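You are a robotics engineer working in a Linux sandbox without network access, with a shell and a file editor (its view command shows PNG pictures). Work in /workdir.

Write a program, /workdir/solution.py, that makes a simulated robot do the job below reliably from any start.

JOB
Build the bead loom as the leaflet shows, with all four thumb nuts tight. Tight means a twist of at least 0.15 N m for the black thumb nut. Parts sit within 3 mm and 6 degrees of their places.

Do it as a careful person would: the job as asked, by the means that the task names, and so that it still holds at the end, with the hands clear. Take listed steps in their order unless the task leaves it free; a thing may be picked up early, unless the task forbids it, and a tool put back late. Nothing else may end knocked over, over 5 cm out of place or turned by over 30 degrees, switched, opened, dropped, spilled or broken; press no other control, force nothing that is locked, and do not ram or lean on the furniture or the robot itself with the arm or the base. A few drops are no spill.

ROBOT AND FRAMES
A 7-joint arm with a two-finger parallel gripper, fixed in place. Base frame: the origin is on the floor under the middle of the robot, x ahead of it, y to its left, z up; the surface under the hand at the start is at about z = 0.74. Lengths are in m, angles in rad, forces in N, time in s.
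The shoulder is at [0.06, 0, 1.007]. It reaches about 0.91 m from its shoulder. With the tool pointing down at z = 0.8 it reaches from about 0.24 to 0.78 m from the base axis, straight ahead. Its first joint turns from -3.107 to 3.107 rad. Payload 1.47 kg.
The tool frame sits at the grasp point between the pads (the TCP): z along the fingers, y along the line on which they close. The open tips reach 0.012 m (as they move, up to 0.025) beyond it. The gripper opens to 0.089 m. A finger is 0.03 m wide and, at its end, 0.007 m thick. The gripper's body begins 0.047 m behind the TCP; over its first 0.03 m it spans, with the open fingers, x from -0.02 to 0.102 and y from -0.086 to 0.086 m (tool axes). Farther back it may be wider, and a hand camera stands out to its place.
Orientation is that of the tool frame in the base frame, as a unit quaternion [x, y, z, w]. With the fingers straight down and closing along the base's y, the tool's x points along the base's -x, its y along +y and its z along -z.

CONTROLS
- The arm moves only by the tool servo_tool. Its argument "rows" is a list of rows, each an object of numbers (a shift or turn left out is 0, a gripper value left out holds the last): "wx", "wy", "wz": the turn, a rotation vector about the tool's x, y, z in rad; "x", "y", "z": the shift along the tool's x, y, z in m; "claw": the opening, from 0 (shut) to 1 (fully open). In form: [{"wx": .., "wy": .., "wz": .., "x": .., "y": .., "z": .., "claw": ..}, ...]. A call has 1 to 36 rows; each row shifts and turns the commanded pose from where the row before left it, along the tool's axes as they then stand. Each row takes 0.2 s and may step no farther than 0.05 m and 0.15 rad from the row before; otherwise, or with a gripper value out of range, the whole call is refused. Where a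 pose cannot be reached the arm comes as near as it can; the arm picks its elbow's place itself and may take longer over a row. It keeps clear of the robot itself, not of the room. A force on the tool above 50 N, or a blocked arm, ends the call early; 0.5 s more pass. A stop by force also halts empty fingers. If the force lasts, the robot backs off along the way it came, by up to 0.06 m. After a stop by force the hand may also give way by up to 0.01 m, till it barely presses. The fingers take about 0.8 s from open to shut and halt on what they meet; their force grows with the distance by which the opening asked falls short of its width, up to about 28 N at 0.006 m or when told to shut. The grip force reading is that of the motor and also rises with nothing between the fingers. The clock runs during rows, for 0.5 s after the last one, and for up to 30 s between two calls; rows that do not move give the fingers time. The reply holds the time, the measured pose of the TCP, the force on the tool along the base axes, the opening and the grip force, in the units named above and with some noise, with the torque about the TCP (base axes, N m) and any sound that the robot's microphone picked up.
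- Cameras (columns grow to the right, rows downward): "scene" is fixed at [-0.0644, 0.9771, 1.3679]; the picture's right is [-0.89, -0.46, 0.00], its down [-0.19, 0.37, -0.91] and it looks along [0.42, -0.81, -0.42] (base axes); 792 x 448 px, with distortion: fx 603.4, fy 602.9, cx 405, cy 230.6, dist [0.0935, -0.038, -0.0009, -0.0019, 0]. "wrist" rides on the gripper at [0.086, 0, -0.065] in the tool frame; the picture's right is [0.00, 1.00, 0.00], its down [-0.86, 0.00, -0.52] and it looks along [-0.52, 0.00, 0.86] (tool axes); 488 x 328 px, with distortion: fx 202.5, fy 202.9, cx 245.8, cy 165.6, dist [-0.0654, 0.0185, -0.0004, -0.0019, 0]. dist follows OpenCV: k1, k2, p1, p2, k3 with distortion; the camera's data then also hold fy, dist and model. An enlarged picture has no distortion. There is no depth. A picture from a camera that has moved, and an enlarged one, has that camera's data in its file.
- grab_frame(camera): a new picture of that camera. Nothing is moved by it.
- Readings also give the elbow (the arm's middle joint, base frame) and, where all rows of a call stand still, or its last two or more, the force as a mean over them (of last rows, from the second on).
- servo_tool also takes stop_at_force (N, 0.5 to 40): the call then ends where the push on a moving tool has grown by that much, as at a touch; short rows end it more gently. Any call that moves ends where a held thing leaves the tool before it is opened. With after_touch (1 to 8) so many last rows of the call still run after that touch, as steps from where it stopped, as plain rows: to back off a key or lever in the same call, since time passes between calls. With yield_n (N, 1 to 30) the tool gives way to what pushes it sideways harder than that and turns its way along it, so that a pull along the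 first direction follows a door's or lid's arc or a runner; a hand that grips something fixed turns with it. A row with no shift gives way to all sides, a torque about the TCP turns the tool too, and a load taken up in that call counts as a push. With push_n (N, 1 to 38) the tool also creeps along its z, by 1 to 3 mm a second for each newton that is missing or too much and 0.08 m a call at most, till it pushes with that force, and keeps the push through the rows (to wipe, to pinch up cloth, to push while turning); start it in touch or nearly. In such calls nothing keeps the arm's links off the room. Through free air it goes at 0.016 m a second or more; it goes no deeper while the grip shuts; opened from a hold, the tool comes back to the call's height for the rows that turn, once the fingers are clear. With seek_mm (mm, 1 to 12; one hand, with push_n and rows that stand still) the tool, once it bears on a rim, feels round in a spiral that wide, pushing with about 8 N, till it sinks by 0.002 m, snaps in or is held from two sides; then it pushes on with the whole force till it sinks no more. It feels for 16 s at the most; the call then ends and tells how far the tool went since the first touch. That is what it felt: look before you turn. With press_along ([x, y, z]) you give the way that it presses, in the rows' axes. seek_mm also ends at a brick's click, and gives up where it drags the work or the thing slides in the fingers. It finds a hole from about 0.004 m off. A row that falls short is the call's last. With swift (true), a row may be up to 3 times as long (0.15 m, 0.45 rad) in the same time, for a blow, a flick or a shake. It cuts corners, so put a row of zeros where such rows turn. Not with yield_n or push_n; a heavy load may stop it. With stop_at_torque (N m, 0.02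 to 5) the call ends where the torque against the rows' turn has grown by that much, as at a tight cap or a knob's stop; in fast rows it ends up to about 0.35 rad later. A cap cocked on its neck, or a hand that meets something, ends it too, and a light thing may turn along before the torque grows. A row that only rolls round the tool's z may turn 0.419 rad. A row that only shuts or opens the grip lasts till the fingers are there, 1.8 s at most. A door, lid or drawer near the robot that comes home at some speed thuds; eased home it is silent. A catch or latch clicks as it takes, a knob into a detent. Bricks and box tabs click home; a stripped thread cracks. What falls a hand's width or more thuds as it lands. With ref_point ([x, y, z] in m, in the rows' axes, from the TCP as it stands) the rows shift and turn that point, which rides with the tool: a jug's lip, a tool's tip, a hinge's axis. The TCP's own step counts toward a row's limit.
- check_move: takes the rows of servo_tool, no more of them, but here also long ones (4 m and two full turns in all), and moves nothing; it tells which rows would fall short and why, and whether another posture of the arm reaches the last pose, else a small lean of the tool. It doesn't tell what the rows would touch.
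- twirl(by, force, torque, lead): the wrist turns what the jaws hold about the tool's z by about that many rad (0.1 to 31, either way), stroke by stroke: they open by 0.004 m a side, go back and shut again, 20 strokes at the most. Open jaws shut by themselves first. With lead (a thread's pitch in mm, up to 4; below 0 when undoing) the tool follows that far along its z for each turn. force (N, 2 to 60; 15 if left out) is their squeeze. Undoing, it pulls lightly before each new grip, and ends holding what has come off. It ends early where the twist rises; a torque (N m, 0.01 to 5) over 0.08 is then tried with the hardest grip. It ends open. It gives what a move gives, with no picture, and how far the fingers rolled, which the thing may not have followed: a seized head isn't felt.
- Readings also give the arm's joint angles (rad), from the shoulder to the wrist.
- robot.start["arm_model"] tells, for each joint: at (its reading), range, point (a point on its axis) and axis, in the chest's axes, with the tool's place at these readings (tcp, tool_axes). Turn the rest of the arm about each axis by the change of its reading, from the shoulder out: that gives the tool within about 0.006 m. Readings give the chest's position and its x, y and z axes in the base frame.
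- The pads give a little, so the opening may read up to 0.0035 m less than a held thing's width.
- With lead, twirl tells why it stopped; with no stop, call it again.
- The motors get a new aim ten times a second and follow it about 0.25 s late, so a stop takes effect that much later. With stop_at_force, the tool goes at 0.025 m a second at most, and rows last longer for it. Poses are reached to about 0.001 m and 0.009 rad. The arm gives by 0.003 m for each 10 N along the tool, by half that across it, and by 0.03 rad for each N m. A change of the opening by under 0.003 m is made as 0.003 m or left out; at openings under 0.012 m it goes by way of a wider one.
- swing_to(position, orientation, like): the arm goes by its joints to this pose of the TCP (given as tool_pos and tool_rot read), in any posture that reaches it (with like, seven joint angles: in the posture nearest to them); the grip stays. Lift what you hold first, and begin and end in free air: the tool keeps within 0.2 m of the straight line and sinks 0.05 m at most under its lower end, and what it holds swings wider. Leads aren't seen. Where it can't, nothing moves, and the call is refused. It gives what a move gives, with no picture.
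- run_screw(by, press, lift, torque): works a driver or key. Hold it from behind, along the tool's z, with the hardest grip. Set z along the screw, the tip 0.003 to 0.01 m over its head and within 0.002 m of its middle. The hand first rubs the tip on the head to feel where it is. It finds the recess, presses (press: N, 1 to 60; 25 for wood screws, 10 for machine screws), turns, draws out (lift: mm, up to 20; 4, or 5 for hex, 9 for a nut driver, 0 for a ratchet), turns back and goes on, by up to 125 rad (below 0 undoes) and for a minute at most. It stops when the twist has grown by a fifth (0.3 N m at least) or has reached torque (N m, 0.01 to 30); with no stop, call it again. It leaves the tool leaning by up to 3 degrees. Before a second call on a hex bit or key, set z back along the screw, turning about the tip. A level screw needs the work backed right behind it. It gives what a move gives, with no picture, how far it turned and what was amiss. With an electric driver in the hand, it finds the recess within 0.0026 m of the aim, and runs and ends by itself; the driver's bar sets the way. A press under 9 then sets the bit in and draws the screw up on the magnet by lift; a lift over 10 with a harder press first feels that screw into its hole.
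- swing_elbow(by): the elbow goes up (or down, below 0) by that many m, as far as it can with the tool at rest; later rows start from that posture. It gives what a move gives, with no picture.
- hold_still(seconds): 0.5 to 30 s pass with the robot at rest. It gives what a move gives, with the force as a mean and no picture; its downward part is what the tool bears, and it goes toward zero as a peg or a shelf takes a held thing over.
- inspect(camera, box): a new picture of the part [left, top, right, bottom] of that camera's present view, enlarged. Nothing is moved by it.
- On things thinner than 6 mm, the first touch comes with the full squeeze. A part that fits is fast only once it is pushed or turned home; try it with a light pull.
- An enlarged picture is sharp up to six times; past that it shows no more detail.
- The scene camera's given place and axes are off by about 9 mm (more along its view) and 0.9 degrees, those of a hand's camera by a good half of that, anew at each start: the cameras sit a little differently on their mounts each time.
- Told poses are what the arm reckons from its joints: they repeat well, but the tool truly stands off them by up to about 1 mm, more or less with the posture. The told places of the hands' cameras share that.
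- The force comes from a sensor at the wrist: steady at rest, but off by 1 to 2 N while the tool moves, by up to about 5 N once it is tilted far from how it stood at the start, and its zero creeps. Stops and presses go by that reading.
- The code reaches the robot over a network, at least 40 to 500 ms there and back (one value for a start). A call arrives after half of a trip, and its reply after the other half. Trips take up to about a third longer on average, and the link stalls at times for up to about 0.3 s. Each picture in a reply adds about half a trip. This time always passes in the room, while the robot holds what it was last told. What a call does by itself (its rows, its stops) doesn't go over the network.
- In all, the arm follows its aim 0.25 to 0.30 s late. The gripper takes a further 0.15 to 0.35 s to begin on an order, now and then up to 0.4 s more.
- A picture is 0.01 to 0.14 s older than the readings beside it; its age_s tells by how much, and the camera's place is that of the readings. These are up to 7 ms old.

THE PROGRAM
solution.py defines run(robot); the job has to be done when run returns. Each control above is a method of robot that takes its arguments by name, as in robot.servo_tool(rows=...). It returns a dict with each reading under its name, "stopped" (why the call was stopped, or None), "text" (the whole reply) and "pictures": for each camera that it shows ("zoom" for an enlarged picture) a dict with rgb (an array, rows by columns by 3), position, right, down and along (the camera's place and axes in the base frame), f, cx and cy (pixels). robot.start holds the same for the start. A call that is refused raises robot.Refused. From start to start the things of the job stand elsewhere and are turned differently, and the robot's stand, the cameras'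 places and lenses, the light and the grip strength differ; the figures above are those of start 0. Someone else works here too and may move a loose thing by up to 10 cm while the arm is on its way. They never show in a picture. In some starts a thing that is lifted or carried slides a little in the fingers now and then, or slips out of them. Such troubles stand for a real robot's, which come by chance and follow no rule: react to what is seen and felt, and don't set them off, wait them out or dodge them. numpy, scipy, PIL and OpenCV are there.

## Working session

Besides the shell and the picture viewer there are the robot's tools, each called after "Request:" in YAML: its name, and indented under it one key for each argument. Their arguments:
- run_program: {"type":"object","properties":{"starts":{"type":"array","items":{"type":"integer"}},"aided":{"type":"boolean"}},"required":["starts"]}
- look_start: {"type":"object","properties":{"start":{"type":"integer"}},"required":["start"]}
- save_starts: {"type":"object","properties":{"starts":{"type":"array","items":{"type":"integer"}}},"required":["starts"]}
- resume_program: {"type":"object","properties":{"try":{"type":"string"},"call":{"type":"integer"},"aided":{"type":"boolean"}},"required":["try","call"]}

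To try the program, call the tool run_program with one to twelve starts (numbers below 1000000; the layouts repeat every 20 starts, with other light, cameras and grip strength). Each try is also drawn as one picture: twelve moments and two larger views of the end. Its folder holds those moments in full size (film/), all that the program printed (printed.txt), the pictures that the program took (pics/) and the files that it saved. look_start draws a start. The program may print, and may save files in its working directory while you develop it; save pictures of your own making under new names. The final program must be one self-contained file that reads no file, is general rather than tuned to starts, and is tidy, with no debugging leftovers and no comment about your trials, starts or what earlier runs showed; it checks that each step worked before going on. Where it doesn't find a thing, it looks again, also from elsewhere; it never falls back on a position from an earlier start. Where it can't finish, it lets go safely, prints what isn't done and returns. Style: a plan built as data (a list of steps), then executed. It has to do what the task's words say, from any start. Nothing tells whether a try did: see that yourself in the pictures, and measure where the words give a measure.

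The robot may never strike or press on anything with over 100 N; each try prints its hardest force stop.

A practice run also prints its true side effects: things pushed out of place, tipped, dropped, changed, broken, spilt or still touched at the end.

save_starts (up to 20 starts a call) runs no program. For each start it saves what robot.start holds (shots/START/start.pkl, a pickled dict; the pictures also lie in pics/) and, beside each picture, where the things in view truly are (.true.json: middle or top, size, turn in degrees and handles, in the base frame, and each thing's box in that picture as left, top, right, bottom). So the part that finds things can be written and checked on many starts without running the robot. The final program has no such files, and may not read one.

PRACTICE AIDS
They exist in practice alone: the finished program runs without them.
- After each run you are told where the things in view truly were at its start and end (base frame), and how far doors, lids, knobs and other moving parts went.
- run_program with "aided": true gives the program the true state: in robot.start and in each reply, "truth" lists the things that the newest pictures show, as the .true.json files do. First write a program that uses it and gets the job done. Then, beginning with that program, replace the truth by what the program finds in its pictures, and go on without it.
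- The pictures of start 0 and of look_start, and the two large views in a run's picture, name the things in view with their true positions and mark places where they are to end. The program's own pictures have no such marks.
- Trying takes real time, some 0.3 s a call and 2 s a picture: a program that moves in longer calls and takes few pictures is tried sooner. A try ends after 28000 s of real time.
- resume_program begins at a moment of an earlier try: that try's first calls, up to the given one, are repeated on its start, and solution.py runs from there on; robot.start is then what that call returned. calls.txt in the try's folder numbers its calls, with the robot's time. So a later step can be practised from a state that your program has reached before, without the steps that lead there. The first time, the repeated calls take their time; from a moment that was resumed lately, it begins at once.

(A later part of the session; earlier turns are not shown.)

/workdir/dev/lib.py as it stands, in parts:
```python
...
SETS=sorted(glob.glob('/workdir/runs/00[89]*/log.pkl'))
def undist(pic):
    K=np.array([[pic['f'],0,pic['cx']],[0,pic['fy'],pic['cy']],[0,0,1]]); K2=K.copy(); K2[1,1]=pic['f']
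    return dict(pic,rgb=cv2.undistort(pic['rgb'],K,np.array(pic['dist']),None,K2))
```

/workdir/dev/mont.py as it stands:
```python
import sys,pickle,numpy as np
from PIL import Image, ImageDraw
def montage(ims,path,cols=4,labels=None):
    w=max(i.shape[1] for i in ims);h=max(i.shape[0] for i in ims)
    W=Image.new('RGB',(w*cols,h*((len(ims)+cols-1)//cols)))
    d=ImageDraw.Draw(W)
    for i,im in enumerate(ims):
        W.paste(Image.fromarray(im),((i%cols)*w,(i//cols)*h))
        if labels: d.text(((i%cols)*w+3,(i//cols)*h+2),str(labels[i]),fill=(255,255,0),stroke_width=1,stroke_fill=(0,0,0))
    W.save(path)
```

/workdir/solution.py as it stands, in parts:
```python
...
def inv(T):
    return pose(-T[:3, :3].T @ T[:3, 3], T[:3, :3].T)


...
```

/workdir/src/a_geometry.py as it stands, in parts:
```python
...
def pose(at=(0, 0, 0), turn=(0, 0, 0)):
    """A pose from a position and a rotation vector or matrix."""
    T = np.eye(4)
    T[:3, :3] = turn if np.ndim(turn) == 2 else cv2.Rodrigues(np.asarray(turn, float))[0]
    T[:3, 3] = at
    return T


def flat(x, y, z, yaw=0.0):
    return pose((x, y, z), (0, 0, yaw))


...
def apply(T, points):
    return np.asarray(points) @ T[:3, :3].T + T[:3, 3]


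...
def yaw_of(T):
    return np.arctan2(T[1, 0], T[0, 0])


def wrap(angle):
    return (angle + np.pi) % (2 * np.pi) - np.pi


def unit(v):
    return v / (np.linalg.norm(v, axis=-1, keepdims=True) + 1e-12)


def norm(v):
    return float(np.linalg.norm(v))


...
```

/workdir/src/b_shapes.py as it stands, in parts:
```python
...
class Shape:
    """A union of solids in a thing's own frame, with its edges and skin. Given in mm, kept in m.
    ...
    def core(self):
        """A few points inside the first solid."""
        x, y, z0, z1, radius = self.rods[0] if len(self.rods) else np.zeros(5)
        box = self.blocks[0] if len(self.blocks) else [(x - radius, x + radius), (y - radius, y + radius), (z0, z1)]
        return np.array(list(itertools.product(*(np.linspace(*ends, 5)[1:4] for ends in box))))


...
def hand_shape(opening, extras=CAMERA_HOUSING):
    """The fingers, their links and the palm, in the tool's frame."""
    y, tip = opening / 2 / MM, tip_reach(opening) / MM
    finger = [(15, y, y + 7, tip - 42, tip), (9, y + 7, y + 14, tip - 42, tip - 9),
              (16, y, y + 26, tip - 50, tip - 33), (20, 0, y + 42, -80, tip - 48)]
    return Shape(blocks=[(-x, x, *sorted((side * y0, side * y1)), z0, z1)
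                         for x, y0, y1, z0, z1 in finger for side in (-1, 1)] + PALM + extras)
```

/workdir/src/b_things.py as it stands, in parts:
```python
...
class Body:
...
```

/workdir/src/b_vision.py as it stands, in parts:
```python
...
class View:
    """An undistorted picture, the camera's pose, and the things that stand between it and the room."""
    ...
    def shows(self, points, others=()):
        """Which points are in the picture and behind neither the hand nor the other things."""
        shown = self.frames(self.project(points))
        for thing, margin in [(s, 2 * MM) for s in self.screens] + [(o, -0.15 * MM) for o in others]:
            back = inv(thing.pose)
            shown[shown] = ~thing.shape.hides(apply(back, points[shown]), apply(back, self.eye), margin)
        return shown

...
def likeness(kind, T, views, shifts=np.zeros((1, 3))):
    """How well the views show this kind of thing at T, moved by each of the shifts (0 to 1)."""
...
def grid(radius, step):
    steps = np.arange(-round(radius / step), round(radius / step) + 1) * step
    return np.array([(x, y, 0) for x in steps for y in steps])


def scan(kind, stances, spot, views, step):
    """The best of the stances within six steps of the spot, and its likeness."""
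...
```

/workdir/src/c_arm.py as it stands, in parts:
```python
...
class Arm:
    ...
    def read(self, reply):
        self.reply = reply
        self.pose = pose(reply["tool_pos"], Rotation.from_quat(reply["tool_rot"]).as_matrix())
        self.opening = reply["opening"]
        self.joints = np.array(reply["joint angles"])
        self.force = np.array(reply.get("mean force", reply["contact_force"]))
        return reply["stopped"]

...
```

View /workdir/shots/4/pics/000_scene.png

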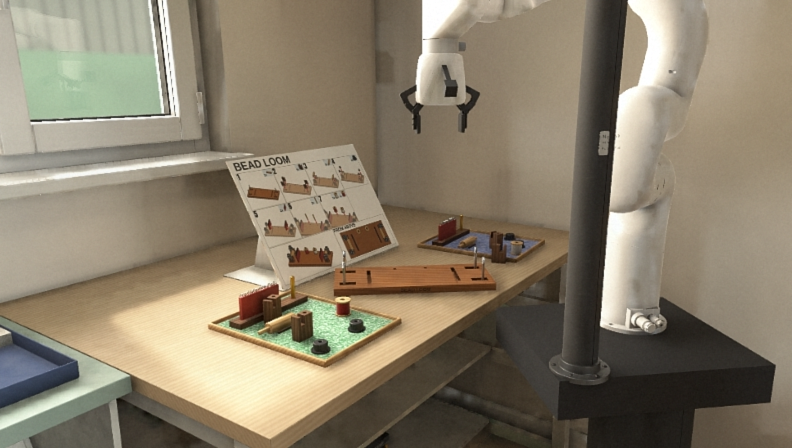

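```bash
cd /workdir; sed -i 's/np.linspace(\*ends, 5)\[1:4\] for ends in box/np.linspace(*ends, 3 if np.ptp(ends) < 6 * MM else 6)[1:-1] for ends in box/' src/b_shapes.py
cat > dev/v3.py <<'EOF'
exec(open('/workdir/dev/lib.py').read())
import json
from types import SimpleNamespace as NS
ims=[]
def yaws(n,full=2*np.pi): return [flat(0,0,0,a) for a in np.arange(n)*full/n]
def best(kind,stances,spots,v,step):
    return max((scan(kind,stances,s,[v],step) for s in spots),key=lambda r:r[0])
S=[(k,pickle.load(open(f'shots/{k}/start.pkl','rb')),json.load(open(glob.glob(f'shots/{k}/pics/*scene*.true.json')[0]))['things']) for k in range(20)]
for f in SETS[4:]:
    st=pickle.load(open(f,'rb'))['start'];S.append((f[-10:-8],st,st['truth']))
for k,st,tr in S:
    t0=time.time()
    v=View(undist(st['pictures']['scene']))
    spots=[p+[0,0,TABLE] for p in grid(1.0,.13) if .45<norm(p)<1.0 and p[0]>0]
    R=sorted((scan(NS(shape=LEAFLET,hue=(.08,-.1)),[flat(0,0,0,np.arctan2(s[1],s[0])+a)@pose(turn=(0,np.pi/6,0)) for a in np.arange(-.6,.61,.05)],s,[v],.01) for s in spots),key=lambda r:-r[0])
    lf=R[0];second=next(r[0] for r in R if norm((r[1]-lf[1])[:3,3])>.15)
    F=flat(*lf[1][:3,3],yaw_of(lf[1]))
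    spots=apply(F,[(x,y,0) for x in(-.07,-.19,-.31) for y in np.arange(-4,5)*.12])
    g=best(NS(shape=TRAY,hue=(-.4,-.42)),yaws(24,np.pi),spots,v,.01)
    b=best(NS(shape=TRAY,hue=(-.1,.28)),yaws(24,np.pi),spots,v,.01)
    bed=best(NS(shape=BED,hue=(.45,-.48)),yaws(48,np.pi),spots,v,.01)
    cs=[t['centre'] for t in tr if 'comb' in t['name']]
    print(k,'trays %.2f %.2f bed %.2f leaf %.2f (%.2f)'%(g[0],b[0],bed[0],lf[0],second),[round(min(norm(T[:2,3]-c[:2]) for c in cs),2) for T in(g[1],b[1])],(bed[1][:2,3]-tr[0]['centre'][:2]),np.degrees(wrap(2*(yaw_of(bed[1])-np.radians(tr[0]['yaw'])))/2).round(0),np.round([apply(inv(F),x[1][:3,3])[:2] for x in(g,bed,b)],2).ravel(),round(wrap(yaw_of(F)-np.arctan2(F[1,3],F[0,3])),2),round(time.time()-t0))
EOF
python dev/v3.py
```

```text
0 trays 0.50 0.39 bed 0.59 leaf 0.60 (0.49) [0.12, 0.12] [-0.016  0.037] 4.0 [-0.16  0.29 -0.11 -0.03 -0.22 -0.32] 0.18 6
1 trays 0.49 0.62 bed 0.50 leaf 0.58 (0.57) [0.09, 0.12] [ 0.033 -0.009] -3.0 [-0.22  0.28 -0.16 -0.06 -0.16 -0.41] -0.02 5
2 trays 0.52 0.46 bed 0.66 leaf 0.53 (0.46) [0.11, 0.11] [0.016 0.003] 1.0 [-0.29  0.28 -0.21 -0.05 -0.18 -0.37] -0.01 6
3 trays 0.40 0.45 bed 0.55 leaf 0.64 (0.58) [0.1, 0.12] [0.007 0.005] 1.0 [-0.2   0.34 -0.13  0.03 -0.21 -0.3 ] 0.03 6
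4 trays 0.39 0.38 bed 0.61 leaf 0.67 (0.55) [0.11, 0.11] [-0.013  0.005] 0.0 [-0.18  0.32 -0.2   0.02 -0.19 -0.35] 0.0 6
5 trays 0.49 0.49 bed 0.50 leaf 0.62 (0.50) [0.11, 0.12] [-0.005 -0.005] -2.0 [-0.17  0.38 -0.15  0.03 -0.22 -0.31] 0.33 6
6 trays 0.40 0.43 bed 0.54 leaf 0.69 (0.56) [0.11, 0.11] [-0.008  0.011] 1.0 [-0.19  0.33 -0.2   0.02 -0.2  -0.3 ] 0.1 5
7 trays 0.16 0.22 bed 0.37 leaf 0.57 (0.51) [0.07, 0.05] [0.121 0.001] 63.0 [-0.39  0.48 -0.38  0.1  -0.39 -0.13] 0.32 6
8 trays 0.41 0.43 bed 0.59 leaf 0.62 (0.52) [0.1, 0.09] [-0.002  0.02 ] -2.0 [-0.19  0.35 -0.21 -0.04 -0.22 -0.3 ] 0.16 5
9 trays 0.44 0.43 bed 0.55 leaf 0.69 (0.52) [0.1, 0.11] [-0.021  0.03 ] 0.0 [-0.19  0.31 -0.2   0.03 -0.24 -0.32] 0.07 6
10 trays 0.54 0.47 bed 0.59 leaf 0.74 (0.57) [0.12, 0.12] [-0.004 -0.013] 1.0 [-0.19  0.27 -0.12 -0.04 -0.19 -0.39] 0.13 6
11 trays 0.54 0.46 bed 0.61 leaf 0.70 (0.54) [0.1, 0.11] [ 0.006 -0.028] 1.0 [-0.22  0.33 -0.16 -0.01 -0.18 -0.35] 0.16 6
12 trays 0.51 0.52 bed 0.61 leaf 0.68 (0.51) [0.1, 0.11] [ 0.004 -0.   ] -2.0 [-0.2   0.26 -0.18 -0.06 -0.23 -0.37] 0.08 6
13 trays 0.44 0.42 bed 0.46 leaf 0.69 (0.46) [0.12, 0.12] [-0.054 -0.002] 3.0 [-0.19  0.39 -0.15  0.07 -0.21 -0.25] 0.2 5
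14 trays 0.13 0.25 bed 0.31 leaf 0.55 (0.54) [0.34, 0.08] [ 0.459 -0.058] -44.0 [-0.11  0.15 -0.19 -0.08 -0.39 -0.13] 0.2 5
15 trays 0.39 0.43 bed 0.50 leaf 0.68 (0.52) [0.19, 0.13] [-0.021  0.022] 1.0 [-0.25  0.32 -0.18  0.01 -0.2  -0.29] 0.02 5
16 trays 0.54 0.56 bed 0.56 leaf 0.67 (0.48) [0.1, 0.12] [ 0.03  -0.049] 2.0 [-0.28  0.34 -0.17 -0.02 -0.21 -0.36] 0.22 6
17 trays 0.33 0.37 bed 0.58 leaf 0.60 (0.55) [0.18, 0.11] [0.001 0.011] -2.0 [-0.26  0.41 -0.21  0.06 -0.24 -0.23] 0.33 5
18 trays 0.47 0.49 bed 0.63 leaf 0.64 (0.56) [0.09, 0.08] [0.026 0.021] -0.0 [-0.23  0.32 -0.13 -0.01 -0.21 -0.35] 0.02 6
19 trays 0.51 0.56 bed 0.57 leaf 0.65 (0.58) [0.11, 0.1] [0.01  0.001] -1.0 [-0.23  0.36 -0.23  0.03 -0.21 -0.28] 0.25 6
20 trays 0.59 0.55 bed 0.59 leaf 0.62 (0.56) [0.1, 0.09] [ 0.014 -0.016] 0.0 [-0.21  0.31 -0.14 -0.03 -0.23 -0.34] 0.2 6
21 trays 0.50 0.53 bed 0.60 leaf 0.74 (0.56) [0.12, 0.1] [-0.004  0.007] 0.0 [-0.2   0.29 -0.17 -0.04 -0.2  -0.37] 0.04 5
23 trays 0.31 0.43 bed 0.51 leaf 0.62 (0.50) [0.13, 0.15] [-0.031 -0.016] -3.0 [-0.2   0.35 -0.15  0.04 -0.23 -0.29] 0.05 6
24 trays 0.35 0.32 bed 0.62 leaf 0.58 (0.52) [0.1, 0.14] [ 0.024 -0.011] -7.0 [-0.32  0.37 -0.3   0.06 -0.26 -0.33] 0.02 6
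25 trays 0.43 0.35 bed 0.60 leaf 0.58 (0.46) [0.09, 0.1] [0.002 0.009] 2.0 [-0.2   0.36 -0.16  0.02 -0.2  -0.3 ] 0.23 6
26 trays 0.47 0.44 bed 0.65 leaf 0.60 (0.51) [0.13, 0.12] [-0.018  0.011] 1.0 [-0.21  0.35 -0.2   0.01 -0.21 -0.31] 0.08 6
28 trays 0.38 0.38 bed 0.70 leaf 0.55 (0.53) [0.11, 0.14] [ 0.012 -0.023] 2.0 [-0.22  0.39 -0.23 -0.03 -0.23 -0.32] 0.18 6
30 trays 0.43 0.42 bed 0.65 leaf 0.60 (0.57) [0.12, 0.11] [-0.004 -0.003] 1.0 [-0.19  0.27 -0.12 -0.04 -0.18 -0.4 ] 0.12 5
33 trays 0.43 0.43 bed 0.51 leaf 0.70 (0.48) [0.15, 0.12] [-0.004 -0.001] 3.0 [-0.2   0.42 -0.11  0.04 -0.2  -0.25] 0.21 6
35 trays 0.42 0.37 bed 0.66 leaf 0.52 (0.42) [0.12, 0.13] [ 0.002 -0.012] 1.0 [-0.2   0.54 -0.22  0.22 -0.3  -0.1 ] 0.43 6
36 trays 0.42 0.48 bed 0.58 leaf 0.70 (0.57) [0.12, 0.14] [-0.02   0.004] -2.0 [-0.24  0.32 -0.14 -0.02 -0.19 -0.33] 0.17 6
39 trays 0.43 0.45 bed 0.57 leaf 0.57 (0.53) [0.1, 0.1] [ 0.021 -0.   ] -1.0 [-0.24  0.35 -0.23  0.01 -0.22 -0.3 ] 0.23 5
```

```bash
cd /workdir; sed -i 's/np.linspace(\*ends, 3 if np.ptp(ends) < 6 \* MM else 6)\[1:-1\] for ends in box/np.linspace(*ends, 5)[1:-1] for ends in box/' src/b_shapes.py
python - <<'EOF'
s=open('dev/v3.py').read()
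i=s.index('    spots=[p+');j=s.index('    cs=[')
s=s[:i]+'''    spots=[p+[0,0,TABLE] for p in grid(1.0,.12) if .25<norm(p)<.85 and p[0]>-.2]
    R=sorted((scan(NS(shape=BED,hue=(.45,-.48)),yaws(48,np.pi),s,[v],.01) for s in spots),key=lambda r:-r[0])
    bed=R[0];second=next(r[0] for r in R if norm((r[1]-bed[1])[:3,3])>.1)
    spots=[s for s in spots if .15<norm(s-bed[1][:3,3])<.5]
    g=best(NS(shape=TRAY,hue=(-.4,-.42)),yaws(24,np.pi),spots,v,.01)
    b=best(NS(shape=TRAY,hue=(-.1,.28)),yaws(24,np.pi),spots,v,.01)
    mid=(g[1][:3,3]+b[1][:3,3])/2;u=b[1][:3,3]-g[1][:3,3];side=np.arctan2(u[0],-u[1])
    lf=best(NS(shape=LEAFLET,hue=(.08,-.1)),[flat(0,0,0,side+a)@pose(turn=(0,np.pi/6,0)) for a in np.arange(-.3,.31,.04)],mid+.2*unit(np.cross(Z,u))+grid(.08,.08),v,.007)
    F=flat(*lf[1][:3,3],yaw_of(lf[1]))
'''+s[j:]
s=s.replace("bed %.2f leaf %.2f (%.2f)'%(g[0],b[0],bed[0],lf[0],second)","bed %.2f (%.2f) leaf %.2f'%(g[0],b[0],bed[0],second,lf[0])")
open('dev/v3.py','w').write(s)
EOF
python dev/v3.py
```

```text
0 trays 0.50 0.53 bed 0.57 (0.31) leaf 0.68 [0.11, 0.12] [-0.016  0.034] 4.0 [-0.16  0.29 -0.12 -0.03 -0.22 -0.31] 0.18 9
1 trays 0.50 0.62 bed 0.51 (0.29) leaf 0.65 [0.08, 0.11] [ 0.03  -0.009] 0.0 [-0.21  0.28 -0.17 -0.06 -0.17 -0.4 ] -0.01 8
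2 trays 0.49 0.50 bed 0.63 (0.33) leaf 0.59 [0.1, 0.09] [0.02  0.004] 1.0 [-0.22  0.29 -0.17 -0.04 -0.15 -0.36] 0.06 7
3 trays 0.64 0.61 bed 0.54 (0.32) leaf 0.70 [0.09, 0.08] [0.003 0.008] 1.0 [-0.17  0.33 -0.13  0.03 -0.19 -0.29] 0.05 8
4 trays 0.36 0.40 bed 0.58 (0.36) leaf 0.78 [0.1, 0.1] [-0.019  0.009] 0.0 [-0.18  0.33 -0.21  0.04 -0.2  -0.3 ] 0.03 9
5 trays 0.49 0.59 bed 0.50 (0.32) leaf 0.65 [0.1, 0.1] [-0.008 -0.003] -2.0 [-0.15  0.36 -0.14  0.02 -0.21 -0.3 ] 0.34 9
6 trays 0.45 0.46 bed 0.54 (0.28) leaf 0.77 [0.09, 0.1] [-0.005  0.006] 1.0 [-0.18  0.32 -0.21  0.02 -0.2  -0.29] 0.1 9
7 trays 0.37 0.50 bed 0.61 (0.32) leaf 0.55 [0.09, 0.1] [ 0.025 -0.01 ] -1.0 [-0.21  0.35 -0.22 -0.01 -0.2  -0.33] 0.25 9
8 trays 0.47 0.48 bed 0.60 (0.33) leaf 0.74 [0.08, 0.09] [0.002 0.015] -2.0 [-0.17  0.35 -0.21 -0.04 -0.21 -0.31] 0.16 8
9 trays 0.56 0.53 bed 0.55 (0.27) leaf 0.79 [0.08, 0.09] [-0.002  0.02 ] 0.0 [-0.17  0.32 -0.21  0.02 -0.23 -0.3 ] 0.12 8
10 trays 0.45 0.49 bed 0.62 (0.27) leaf 0.79 [0.12, 0.11] [-0.004 -0.013] 1.0 [-0.19  0.27 -0.13 -0.04 -0.18 -0.39] 0.14 10
11 trays 0.68 0.58 bed 0.63 (0.25) leaf 0.77 [0.1, 0.09] [ 0.006 -0.027] 1.0 [-0.21  0.33 -0.16 -0.   -0.17 -0.34] 0.18 9
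12 trays 0.54 0.57 bed 0.61 (0.29) leaf 0.76 [0.09, 0.1] [ 0.003 -0.001] -2.0 [-0.19  0.27 -0.18 -0.06 -0.23 -0.37] 0.1 8
13 trays 0.49 0.45 bed 0.60 (0.32) leaf 0.79 [0.11, 0.12] [-0.035 -0.001] -1.0 [-0.17  0.4  -0.14  0.06 -0.21 -0.24] 0.22 7
14 trays 0.45 0.46 bed 0.61 (0.32) leaf 0.63 [0.09, 0.1] [ 0.04  -0.012] -3.0 [-0.19  0.41 -0.22  0.09 -0.23 -0.26] 0.23 8
15 trays 0.46 0.52 bed 0.50 (0.24) leaf 0.72 [0.15, 0.12] [-0.021  0.022] 1.0 [-0.21  0.33 -0.19  0.02 -0.2  -0.28] 0.04 9
16 trays 0.64 0.66 bed 0.55 (0.30) leaf 0.70 [0.08, 0.09] [ 0.029 -0.044] 2.0 [-0.24  0.35 -0.17 -0.01 -0.2  -0.33] 0.25 9
17 trays 0.43 0.52 bed 0.58 (0.36) leaf 0.67 [0.09, 0.09] [0.007 0.001] -2.0 [-0.17  0.39 -0.2   0.04 -0.21 -0.23] 0.3 8
18 trays 0.57 0.55 bed 0.62 (0.32) leaf 0.69 [0.07, 0.07] [0.025 0.02 ] -0.0 [-0.21  0.33 -0.13 -0.   -0.19 -0.36] 0.03 8
19 trays 0.53 0.62 bed 0.62 (0.30) leaf 0.74 [0.09, 0.1] [ 0.01  -0.001] -1.0 [-0.23  0.35 -0.23  0.02 -0.2  -0.29] 0.21 8
20 trays 0.65 0.66 bed 0.60 (0.28) leaf 0.69 [0.09, 0.09] [ 0.014 -0.016] 0.0 [-0.19  0.3  -0.14 -0.04 -0.23 -0.34] 0.2 8
21 trays 0.53 0.59 bed 0.58 (0.29) leaf 0.81 [0.11, 0.09] [0.    0.011] 0.0 [-0.19  0.28 -0.16 -0.04 -0.18 -0.37] 0.02 8
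23 trays 0.29 0.55 bed 0.55 (0.33) leaf 0.70 [0.12, 0.12] [-0.037 -0.002] 1.0 [-0.18  0.34 -0.14  0.04 -0.19 -0.28] 0.03 9
24 trays 0.35 0.33 bed 0.64 (0.41) leaf 0.62 [0.09, 0.15] [ 0.031 -0.011] -3.0 [-0.28  0.37 -0.28  0.06 -0.27 -0.33] 0.03 8
25 trays 0.52 0.46 bed 0.60 (0.37) leaf 0.68 [0.08, 0.08] [-0.008  0.017] 2.0 [-0.17  0.35 -0.15  0.03 -0.19 -0.28] 0.25 8
26 trays 0.58 0.51 bed 0.61 (0.28) leaf 0.71 [0.1, 0.1] [-0.015  0.006] 1.0 [-0.19  0.31 -0.21  0.01 -0.18 -0.31] 0.06 9
28 trays 0.38 0.42 bed 0.69 (0.37) leaf 0.64 [0.11, 0.11] [ 0.012 -0.025] -2.0 [-0.19  0.37 -0.23 -0.03 -0.23 -0.31] 0.23 9
30 trays 0.45 0.50 bed 0.64 (0.34) leaf 0.68 [0.1, 0.11] [-0.014 -0.003] -2.0 [-0.16  0.28 -0.13 -0.03 -0.2  -0.39] 0.17 9
33 trays 0.49 0.49 bed 0.56 (0.31) leaf 0.82 [0.1, 0.11] [-0.015 -0.001] -1.0 [-0.16  0.38 -0.12  0.06 -0.2  -0.24] 0.23 7
35 trays 0.59 0.45 bed 0.69 (0.39) leaf 0.49 [0.09, 0.1] [-0.001 -0.018] 1.0 [-0.22  0.35 -0.22  0.03 -0.21 -0.28] 0.07 9
36 trays 0.49 0.59 bed 0.58 (0.33) leaf 0.79 [0.12, 0.12] [-0.021  0.006] -2.0 [-0.22  0.32 -0.14 -0.01 -0.18 -0.32] 0.19 9
39 trays 0.49 0.50 bed 0.55 (0.34) leaf 0.65 [0.09, 0.08] [ 0.01  -0.001] -1.0 [-0.22  0.34 -0.23  0.01 -0.18 -0.31] 0.2 8
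```

```bash
cd /workdir; cat > dev/v5.py <<'EOF'
exec(open('/workdir/dev/lib.py').read())
from types import SimpleNamespace as NS
ref=pickle.load(open('dev/ref.pkl','rb'))
def yaws(n,full=2*np.pi,base=np.eye(4)): return [flat(0,0,0,a)@base for a in np.arange(n)*full/n]
K={'post':(NS(shape=POST,hue=(.25,-.3)),yaws(24),4),'nut':(NS(shape=NUT,hue=(-.05,-.12)),yaws(1),4),'reel':(NS(shape=REEL,hue=(.2,-.3)),yaws(1),2),
 'roller':(NS(shape=ROLLER,hue=(.2,-.3)),yaws(36,np.pi,pose((0,0,.0105),(0,np.pi/2,0))),2),'comb':(NS(shape=COMB,hue=(.6,-.25)),yaws(36,np.pi,flat(0,0,.002)),2),'pin':(NS(shape=PIN,hue=(.3,-.45)),yaws(1,base=flat(0,0,.002)),2)}
def nearest(views,p,n=3):
    V=[v for v in views if v.shows(np.array([p,p+.04*Z])).all()]
    return sorted(V,key=lambda v:norm(v.eye-p)/v.focal)[:n]
for f in SETS[int(sys.argv[1])::2]:
    if 'start23' in f: continue
    t0=time.time()
    d=pickle.load(open(f,'rb'));L=[l for l in d['log'] if l['tag']!='leaf'];m,P=ref[f]
    V=[View(l['pic'],m,screens=[Body(hand_shape(l['opening'],[]),l['T'])]) for l in L]
    o=d['coarse'];TR=[]
    for n,h in(('green',(-.6,-.55)),('blue',(-.25,.45))):
        p=np.array([*o[n][:2],TABLE]);W=nearest(V,p)
        s,T=scan(NS(shape=TRAY,hue=h),yaws(48,np.pi),p,W,.008)
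        s,T=scan(NS(shape=TRAY,hue=h),[T-pose(T[:3,3])+np.eye(4)],T[:3,3],W,.003)
        T,q=fit(TRAY,T,W,[.01,.01,1e-4,1e-3,1e-3,.05],reaches=(8,5,3,3));TR.append(T);print('tray %.2f %.2f'%(s,q),end=' ')
    mid=(TR[0]+TR[1])[:3,3]/2;u=(TR[1]-TR[0])[:3,3];F=flat(*mid,np.arctan2(u[0],-u[1]))
    spots=apply(F,[(x,y,0) for x in np.arange(-5,6)*.036 for y in np.arange(-12,13)*.036])
    for s in spots: s[2]=TABLE+.005*any(TRAY.gap(apply(inv(T),s[None]*[1,1,0]+.742*Z))[0]<0 for T in TR)
    SV=[nearest(V,s,2) for s in spots]
    print(f[14:-8])
    for name,(kind,st,n) in K.items():
        R=sorted((scan(kind,st,s,W,.003) for s,W in zip(spots,SV) if W),key=lambda r:-r[0]);C=[]
        for s,T in R:
            if len(C)<n+3 and all(norm((T-c[1])[:2,3])>.015 for c in C): C.append((s,T))
        txt=''
        for s,T in C:
            W=nearest(V,T[:3,3],4)
            T,q=fit(kind.shape,T,W,[.005,.005,.002,.002,.002,.2],reaches=(4,3,2,2))
            tr=[(norm((Tt-T)[:2,3]),wrap(yaw_of(Tt)-yaw_of(T))) for nn,Tt in P if nn.split()[-1]==name]
            e,a=min(tr)
            txt+=f" {'+' if e<.004 else '-'}{s:.2f}/{q:.2f}/{likeness(kind,T,W)[0]:.2f}"+('!' if e<.004 and name=='post' and abs(a)>.2 else '')
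        print('  ',name.ljust(6),txt,round(time.time()-t0))
EOF
(python dev/v5.py 0 > /tmp/a.txt & python dev/v5.py 1 > /tmp/b.txt; wait); cat /tmp/a.txt /tmp/b.txt | awk 'NR<=70'
```

```text
tray 0.70 0.49 tray 0.66 0.39 008_start12
   post    +0.67/0.86/0.73 +0.67/0.89/0.71 +0.67/0.89/0.70 +0.61/0.85/0.75 -0.50/0.41/0.44 -0.49/0.40/0.49 -0.46/0.27/0.29 14
   nut     +0.78/0.78/0.78 +0.77/0.77/0.77 -0.73/0.76/0.73 +0.65/0.77/0.79 -0.37/0.44/0.38 -0.37/0.41/0.33 -0.28/0.42/0.26 15
   reel    +0.84/0.88/0.85 +0.75/0.84/0.76 -0.51/0.31/0.43 -0.50/0.33/0.48 -0.46/0.46/0.38 15
   roller  +0.79/0.97/0.79 +0.75/0.86/0.78 -0.61/0.40/0.53 -0.57/0.34/0.56 -0.57/0.41/0.55 36
   comb    +0.70/0.75/0.75 -0.50/0.58/0.49 -0.49/0.69/0.48 -0.38/0.51/0.35 -0.38/0.72/0.40 54
   pin     +0.59/0.75/0.59 +0.58/0.67/0.58 -0.47/0.52/0.40 -0.46/0.51/0.47 -0.44/0.49/0.46 55
tray 0.64 0.52 tray 0.67 0.46 008_start2
   post    +0.73/0.95/0.77 +0.72/0.95/0.71 +0.67/0.81/0.73 -0.60/0.37/0.39 +0.59/0.81/0.62 -0.51/0.27/0.36 -0.50/0.32/0.42 15
   nut     +0.78/0.87/0.78 -0.77/0.83/0.77 +0.75/0.81/0.80 +0.75/0.84/0.76 -0.50/0.35/0.43 -0.45/0.43/0.45 -0.37/0.42/0.38 16
   reel    +0.82/0.89/0.81 +0.73/0.89/0.73 -0.54/0.51/0.52 -0.50/0.46/0.52 -0.50/0.38/0.41 17
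   roller  +0.83/0.87/0.81 +0.70/0.86/0.72 -0.55/0.32/0.52 -0.52/0.47/0.48 -0.52/0.47/0.52 36
   comb    +0.61/0.80/0.64 -0.40/0.59/0.41 +0.39/0.68/0.41 -0.38/0.64/0.45 -0.35/0.38/0.25 52
   pin     +0.62/0.70/0.63 +0.53/0.61/0.64 -0.47/0.36/0.39 -0.45/0.36/0.30 -0.44/0.36/0.37 52
tray 0.69 0.41 tray 0.72 0.49 009_start20
   post    +0.74/0.96/0.79 +0.64/0.95/0.70 +0.62/0.89/0.67 +0.62/0.91/0.68 -0.47/0.52/0.38 -0.46/0.43/0.47 -0.45/0.39/0.37 17
   nut     +0.73/0.78/0.76 -0.72/0.80/0.71 +0.70/0.79/0.72 +0.70/0.82/0.73 -0.44/0.35/0.40 -0.39/0.42/0.31 -0.33/0.42/0.31 17
   reel    +0.78/0.88/0.77 +0.68/0.72/0.64 -0.53/0.35/0.47 -0.51/0.45/0.54 -0.48/0.34/0.40 18
   roller  +0.86/0.87/0.83 +0.81/0.92/0.80 -0.55/0.36/0.54 -0.55/0.44/0.52 -0.55/0.31/0.49 39
   comb    -0.50/0.57/0.47 +0.44/0.70/0.45 -0.44/0.63/0.41 -0.35/0.49/0.30 -0.33/0.32/0.27 59
   pin     +0.63/0.66/0.62 -0.45/0.47/0.42 +0.44/0.68/0.63 -0.40/0.43/0.39 -0.39/0.33/0.28 59
tray 0.67 0.41 tray 0.66 0.38 009_start25
   post    +0.72/0.87/0.78 +0.71/0.96/0.77 +0.69/0.89/0.79 +0.63/0.88/0.68 -0.48/0.38/0.42 -0.48/0.41/0.40 -0.46/0.28/0.38 16
   nut     -0.80/0.84/0.80 +0.76/0.74/0.77 +0.76/0.83/0.74 +0.58/0.77/0.76 -0.34/0.46/0.32 -0.31/0.18/0.28 -0.31/0.35/0.23 17
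   reel    +0.83/0.85/0.85 +0.82/0.97/0.82 -0.54/0.41/0.52 -0.52/0.29/0.45 -0.51/0.61/0.46 18
   roller  +0.80/0.96/0.84 +0.71/0.91/0.72 -0.54/0.42/0.43 -0.53/0.31/0.52 -0.50/0.39/0.50 40
   comb    +0.59/0.62/0.55 +0.42/0.60/0.46 -0.41/0.28/0.36 -0.38/0.43/0.27 -0.35/0.24/0.29 61
   pin     +0.52/0.70/0.59 -0.50/0.41/0.48 +0.49/0.75/0.58 -0.48/0.32/0.39 -0.48/0.41/0.45 62
tray 0.59 0.32 tray 0.75 0.44 009_start28
   post    +0.74/0.71/0.62 +0.69/0.83/0.68 +0.68/0.79/0.69 +0.57/0.42/0.46! -0.54/0.37/0.47 -0.50/0.35/0.42 -0.49/0.43/0.45 16
   nut     +0.76/0.78/0.77 +0.72/0.75/0.72 -0.71/0.77/0.70 +0.53/0.68/0.69 -0.31/0.44/0.30 -0.28/0.23/0.27 -0.27/0.35/0.25 17
   reel    +0.82/0.83/0.84 -0.55/0.36/0.52 -0.53/0.31/0.36 -0.51/0.46/0.47 -0.51/0.56/0.52 17
   roller  +0.70/0.91/0.72 +0.61/0.86/0.65 -0.55/0.33/0.51 -0.53/0.35/0.48 -0.53/0.33/0.50 39
   comb    +0.72/0.85/0.67 -0.47/0.19/0.27 -0.46/0.49/0.48 -0.44/0.56/0.45 -0.42/0.18/0.27 59
   pin     -0.59/0.33/0.44 -0.57/0.36/0.50 -0.57/0.50/0.43 -0.56/0.49/0.55 -0.49/0.40/0.52 60
tray 0.63 0.44 tray 0.68 0.45 009_start33
   post    +0.71/0.86/0.74 +0.68/0.92/0.70 +0.68/0.91/0.69 +0.65/0.84/0.76 -0.50/0.57/0.48 -0.50/0.48/0.41 -0.49/0.32/0.29 17
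   nut     +0.81/0.78/0.80 -0.77/0.85/0.78 +0.72/0.79/0.73 +0.71/0.71/0.71 -0.35/0.38/0.33 -0.30/0.38/0.29 -0.30/0.37/0.26 18
   reel    +0.80/0.88/0.81 +0.79/0.81/0.80 -0.52/0.56/0.54 -0.49/0.27/0.52 -0.49/0.32/0.42 19
   roller  +0.81/0.90/0.81 +0.73/0.93/0.75 -0.51/0.26/0.47 -0.50/0.37/0.49 -0.47/0.38/0.47 42
   comb    +0.62/0.71/0.65 +0.57/0.76/0.58 -0.44/0.42/0.44 -0.43/0.50/0.42 -0.32/0.36/0.26 61
   pin     +0.60/0.68/0.59 -0.45/0.37/0.44 -0.44/0.34/0.35 -0.43/0.50/0.43 -0.43/0.45/0.41 62
tray 0.59 0.40 tray 0.59 0.37 009_start36
   post    +0.72/0.89/0.74 +0.63/0.90/0.71 +0.63/0.95/0.61 +0.62/0.86/0.65 -0.50/0.34/0.45 -0.48/0.43/0.34 -0.43/0.33/0.36 15
   nut     -0.72/0.80/0.73 +0.71/0.79/0.72 +0.69/0.79/0.72 +0.66/0.81/0.69 -0.37/0.47/0.38 -0.31/0.36/0.24 -0.31/0.34/0.29 16
   reel    +0.81/0.84/0.81 +0.80/0.87/0.83 -0.46/0.32/0.49 -0.45/0.43/0.43 -0.43/0.55/0.44 17
   roller  +0.80/0.92/0.81 +0.74/0.90/0.80 -0.48/0.48/0.46 -0.48/0.38/0.46 -0.48/0.31/0.43 37
   comb    +0.74/0.90/0.73 +0.57/0.73/0.56 -0.41/0.59/0.42 -0.34/0.42/0.31 -0.34/0.53/0.32 58
   pin     +0.54/0.78/0.57 -0.51/0.34/0.36 -0.48/0.50/0.53 -0.46/0.42/0.35 -0.44/0.48/0.39 59
tray 0.56 0.41 tray 0.65 0.39 008_start17
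   post    +0.67/0.80/0.67 +0.65/0.85/0.70 +0.62/0.85/0.61 +0.58/0.84/0.71 -0.46/0.19/0.28 -0.46/0.30/0.37 -0.44/0.33/0.28 14
   nut     -0.72/0.78/0.72 +0.71/0.77/0.71 +0.71/0.74/0.70 +0.68/0.74/0.66 -0.31/0.36/0.32 -0.31/0.46/0.31 -0.28/0.24/0.23 14
   reel    +0.82/0.91/0.82 +0.78/0.86/0.82 -0.56/0.48/0.54 -0.51/0.41/0.46 -0.49/0.28/0.44 15
   roller  +0.77/0.91/0.80 +0.75/0.92/0.74 -0.46/0.41/0.47 -0.46/0.33/0.44 -0.44/0.33/0.43 36
   comb    +0.70/0.81/0.72 +0.55/0.67/0.54 -0.44/0.60/0.46 -0.42/0.47/0.40 -0.39/0.54/0.38 54
   pin     +0.57/0.73/0.61 -0.56/0.46/0.39 +0.55/0.83/0.54 -0.52/0.36/0.46 -0.45/0.61/0.38 54
tray 0.72 0.56 tray 0.81 0.50 008_start7
   post    +0.69/0.86/0.76 +0.68/0.85/0.75 +0.67/0.92/0.72 +0.59/0.85/0.66 -0.51/0.41/0.30 -0.48/0.40/0.46 -0.46/0.27/0.36 15
   nut     +0.74/0.85/0.73 +0.72/0.79/0.73 +0.70/0.84/0.71 -0.70/0.83/0.69 -0.29/0.39/0.23 -0.28/0.32/0.27 -0.26/0.22/0.26 16
   reel    +0.74/0.91/0.81 +0.63/0.77/0.63 -0.55/0.64/0.56 -0.53/0.47/0.49 -0.52/0.45/0.48 17
   roller  +0.77/0.91/0.79 +0.74/0.88/0.76 -0.58/0.40/0.59 -0.58/0.34/0.56 -0.57/0.38/0.54 37
   comb    +0.57/0.58/0.59 -0.48/0.37/0.39 +0.44/0.71/0.46 -0.40/0.31/0.35 -0.36/0.18/0.18 53
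   pin     -0.53/0.40/0.47 -0.53/0.44/0.47 -0.51/0.39/0.41 -0.50/0.41/0.53 -0.44/0.19/0.22 54
tray 0.70 0.46 tray 0.66 0.36 009_start21
   post    +0.67/0.83/0.71 +0.63/0.84/0.72 +0.62/0.78/0.61 +0.59/0.90/0.63 -0.54/0.60/0.45 -0.52/0.27/0.42 -0.51/0.25/0.40 15
   nut     -0.77/0.76/0.76 +0.72/0.77/0.72 +0.70/0.79/0.70 +0.69/0.83/0.69 -0.38/0.41/0.36 -0.36/0.27/0.36 -0.33/0.42/0.32 16
   reel    +0.86/0.80/0.86 +0.59/0.85/0.82 -0.51/0.41/0.46 -0.51/0.37/0.42 -0.50/0.38/0.51 17
   roller  +0.79/0.93/0.80 +0.74/0.95/0.79 -0.54/0.24/0.53 -0.54/0.21/0.46 -0.52/0.33/0.49 37
   comb    +0.68/0.70/0.71 -0.49/0.55/0.48 +0.45/0.69/0.40 -0.36/0.32/0.26 -0.35/0.39/0.27 56
   pin     +0.55/0.60/0.60 -0.51/0.31/0.53 -0.50/0.34/0.41 -0.48/0.35/0.31 -0.42/0.41/0.37 57Traceback (most recent call last):
  File "/workdir/dev/v5.py", line 33, in <module>
    T,q=fit(kind.shape,T,W,[.005,.005,.002,.002,.002,.2],reaches=(4,3,2,2))
        ~~~^^^^^^^^^^^^^^^^^^^^^^^^^^^^^^^^^^^^^^^^^^^^^^^^^^^^^^^^^^^^^^^^
  File "b_vision", line 106, in fit
    return _nx.concatenate(arrs, 0, dtype=dtype, casting=casting)
           ~~~~~~~~~~~~~~~^^^^^^^^^^^^^^^^^^^^^^^^^^^^^^^^^^^^^^^
ValueError: need at least one array to concatenate
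```

```bash
cd /workdir; df -h . | tail -1; du -sh runs; cat runs/009_start23/pics/004_zoom.json; echo; head -8 runs/009_start23/calls.txt | cut -c1-200; cat > dev/v6.py <<'EOF'
exec(open('/workdir/dev/lib.py').read())
L=pickle.load(open('runs/006_start0/log.pkl','rb'));he=pickle.load(open('dev/he6b.pkl','rb'));m=pose(he[:3],he[3:])
V=[View(L[i]['pic'],m) for i in (19,20,21,22,23,24)]
R=Body(ROLLER,flat(.484,.24,.7555,np.pi/2)@pose(turn=(0,np.pi/2,0)))
R.pose,q=fit(ROLLER,R.pose,V,[.003]*3+[.01]*3);print(R.pose[:3,3],q)
res=[]
for h in(3,4,5,6,7):
  for w in(12,13,14,15):
    for l in (18,20,22):
      S=Shape(blocks=[(-l,l,w-4,w,0,h),(-l,l,-w,4-w,0,h)],spacing=1.5)
      T,q=fit(S,flat(*R.pose[:2,3],.745,np.pi/2),V,[1e-3,1e-3,1e-4,1e-3,1e-3,.02],others=[R],reaches=(4,3,2));res.append((round(q,2),h,w,l))
print(sorted(res)[::-1][:8])
V=[View(L[i]['pic'],m) for i in range(16)]
res=[]
for sw in(4.1,4.2,4.3,4.4,4.5,4.6):
  for sl in (45.1,45.3,45.5,45.7):
    S=Shape(blocks=[(-170,170,-70,70,0,18)],slots=[(110*e-sw,110*e+sw,-sl,sl,18) for e in(-1,1)],spacing=2)
    T,q=fit(S,flat(.526,-.124,.74,np.radians(-94)),V,[3e-3,3e-3,1e-3,1e-3,1e-3,.02],reaches=(6,4,3,2));res.append((round(q,3),sw,sl))
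print(sorted(res)[::-1][:8])
EOF
python dev/v6.py
```

```text
/dev/vda        252G  1.8G   80G   3% /
339M	runs
{"position": [0.1393, 0.6005, 1.0393], "right": [0.6987, -0.7153, 0.0009], "down": [-0.6992, -0.6827, 0.212], "along": [-0.1511, -0.1487, -0.9773], "f": 299.5, "cx": 245.1, "cy": 252.9, "age_s": 0.035}
1 0.6 s inspect
2 5.3 s swing_to
3 5.4 s inspect
4 6.7 s servo_tool
5 6.8 s inspect
6 8.9 s servo_tool
7 9.0 s inspect
8 12.6 s servo_tool
[0.484 0.24  0.755] 0.7374476987447699
[(np.float64(0.68), 5, 12, 20), (np.float64(0.68), 3, 12, 20), (np.float64(0.67), 3, 13, 20), (np.float64(0.65), 3, 12, 18), (np.float64(0.64), 5, 13, 20), (np.float64(0.63), 5, 12, 18), (np.float64(0.62), 5, 14, 20), (np.float64(0.61), 6, 13, 20)]
[(np.float64(0.564), 4.4, 45.1), (np.float64(0.564), 4.3, 45.1), (np.float64(0.564), 4.2, 45.1), (np.float64(0.564), 4.1, 45.3), (np.float64(0.564), 4.1, 45.1), (np.float64(0.563), 4.4, 45.3), (np.float64(0.563), 4.3, 45.3), (np.float64(0.563), 4.2, 45.3)]
```

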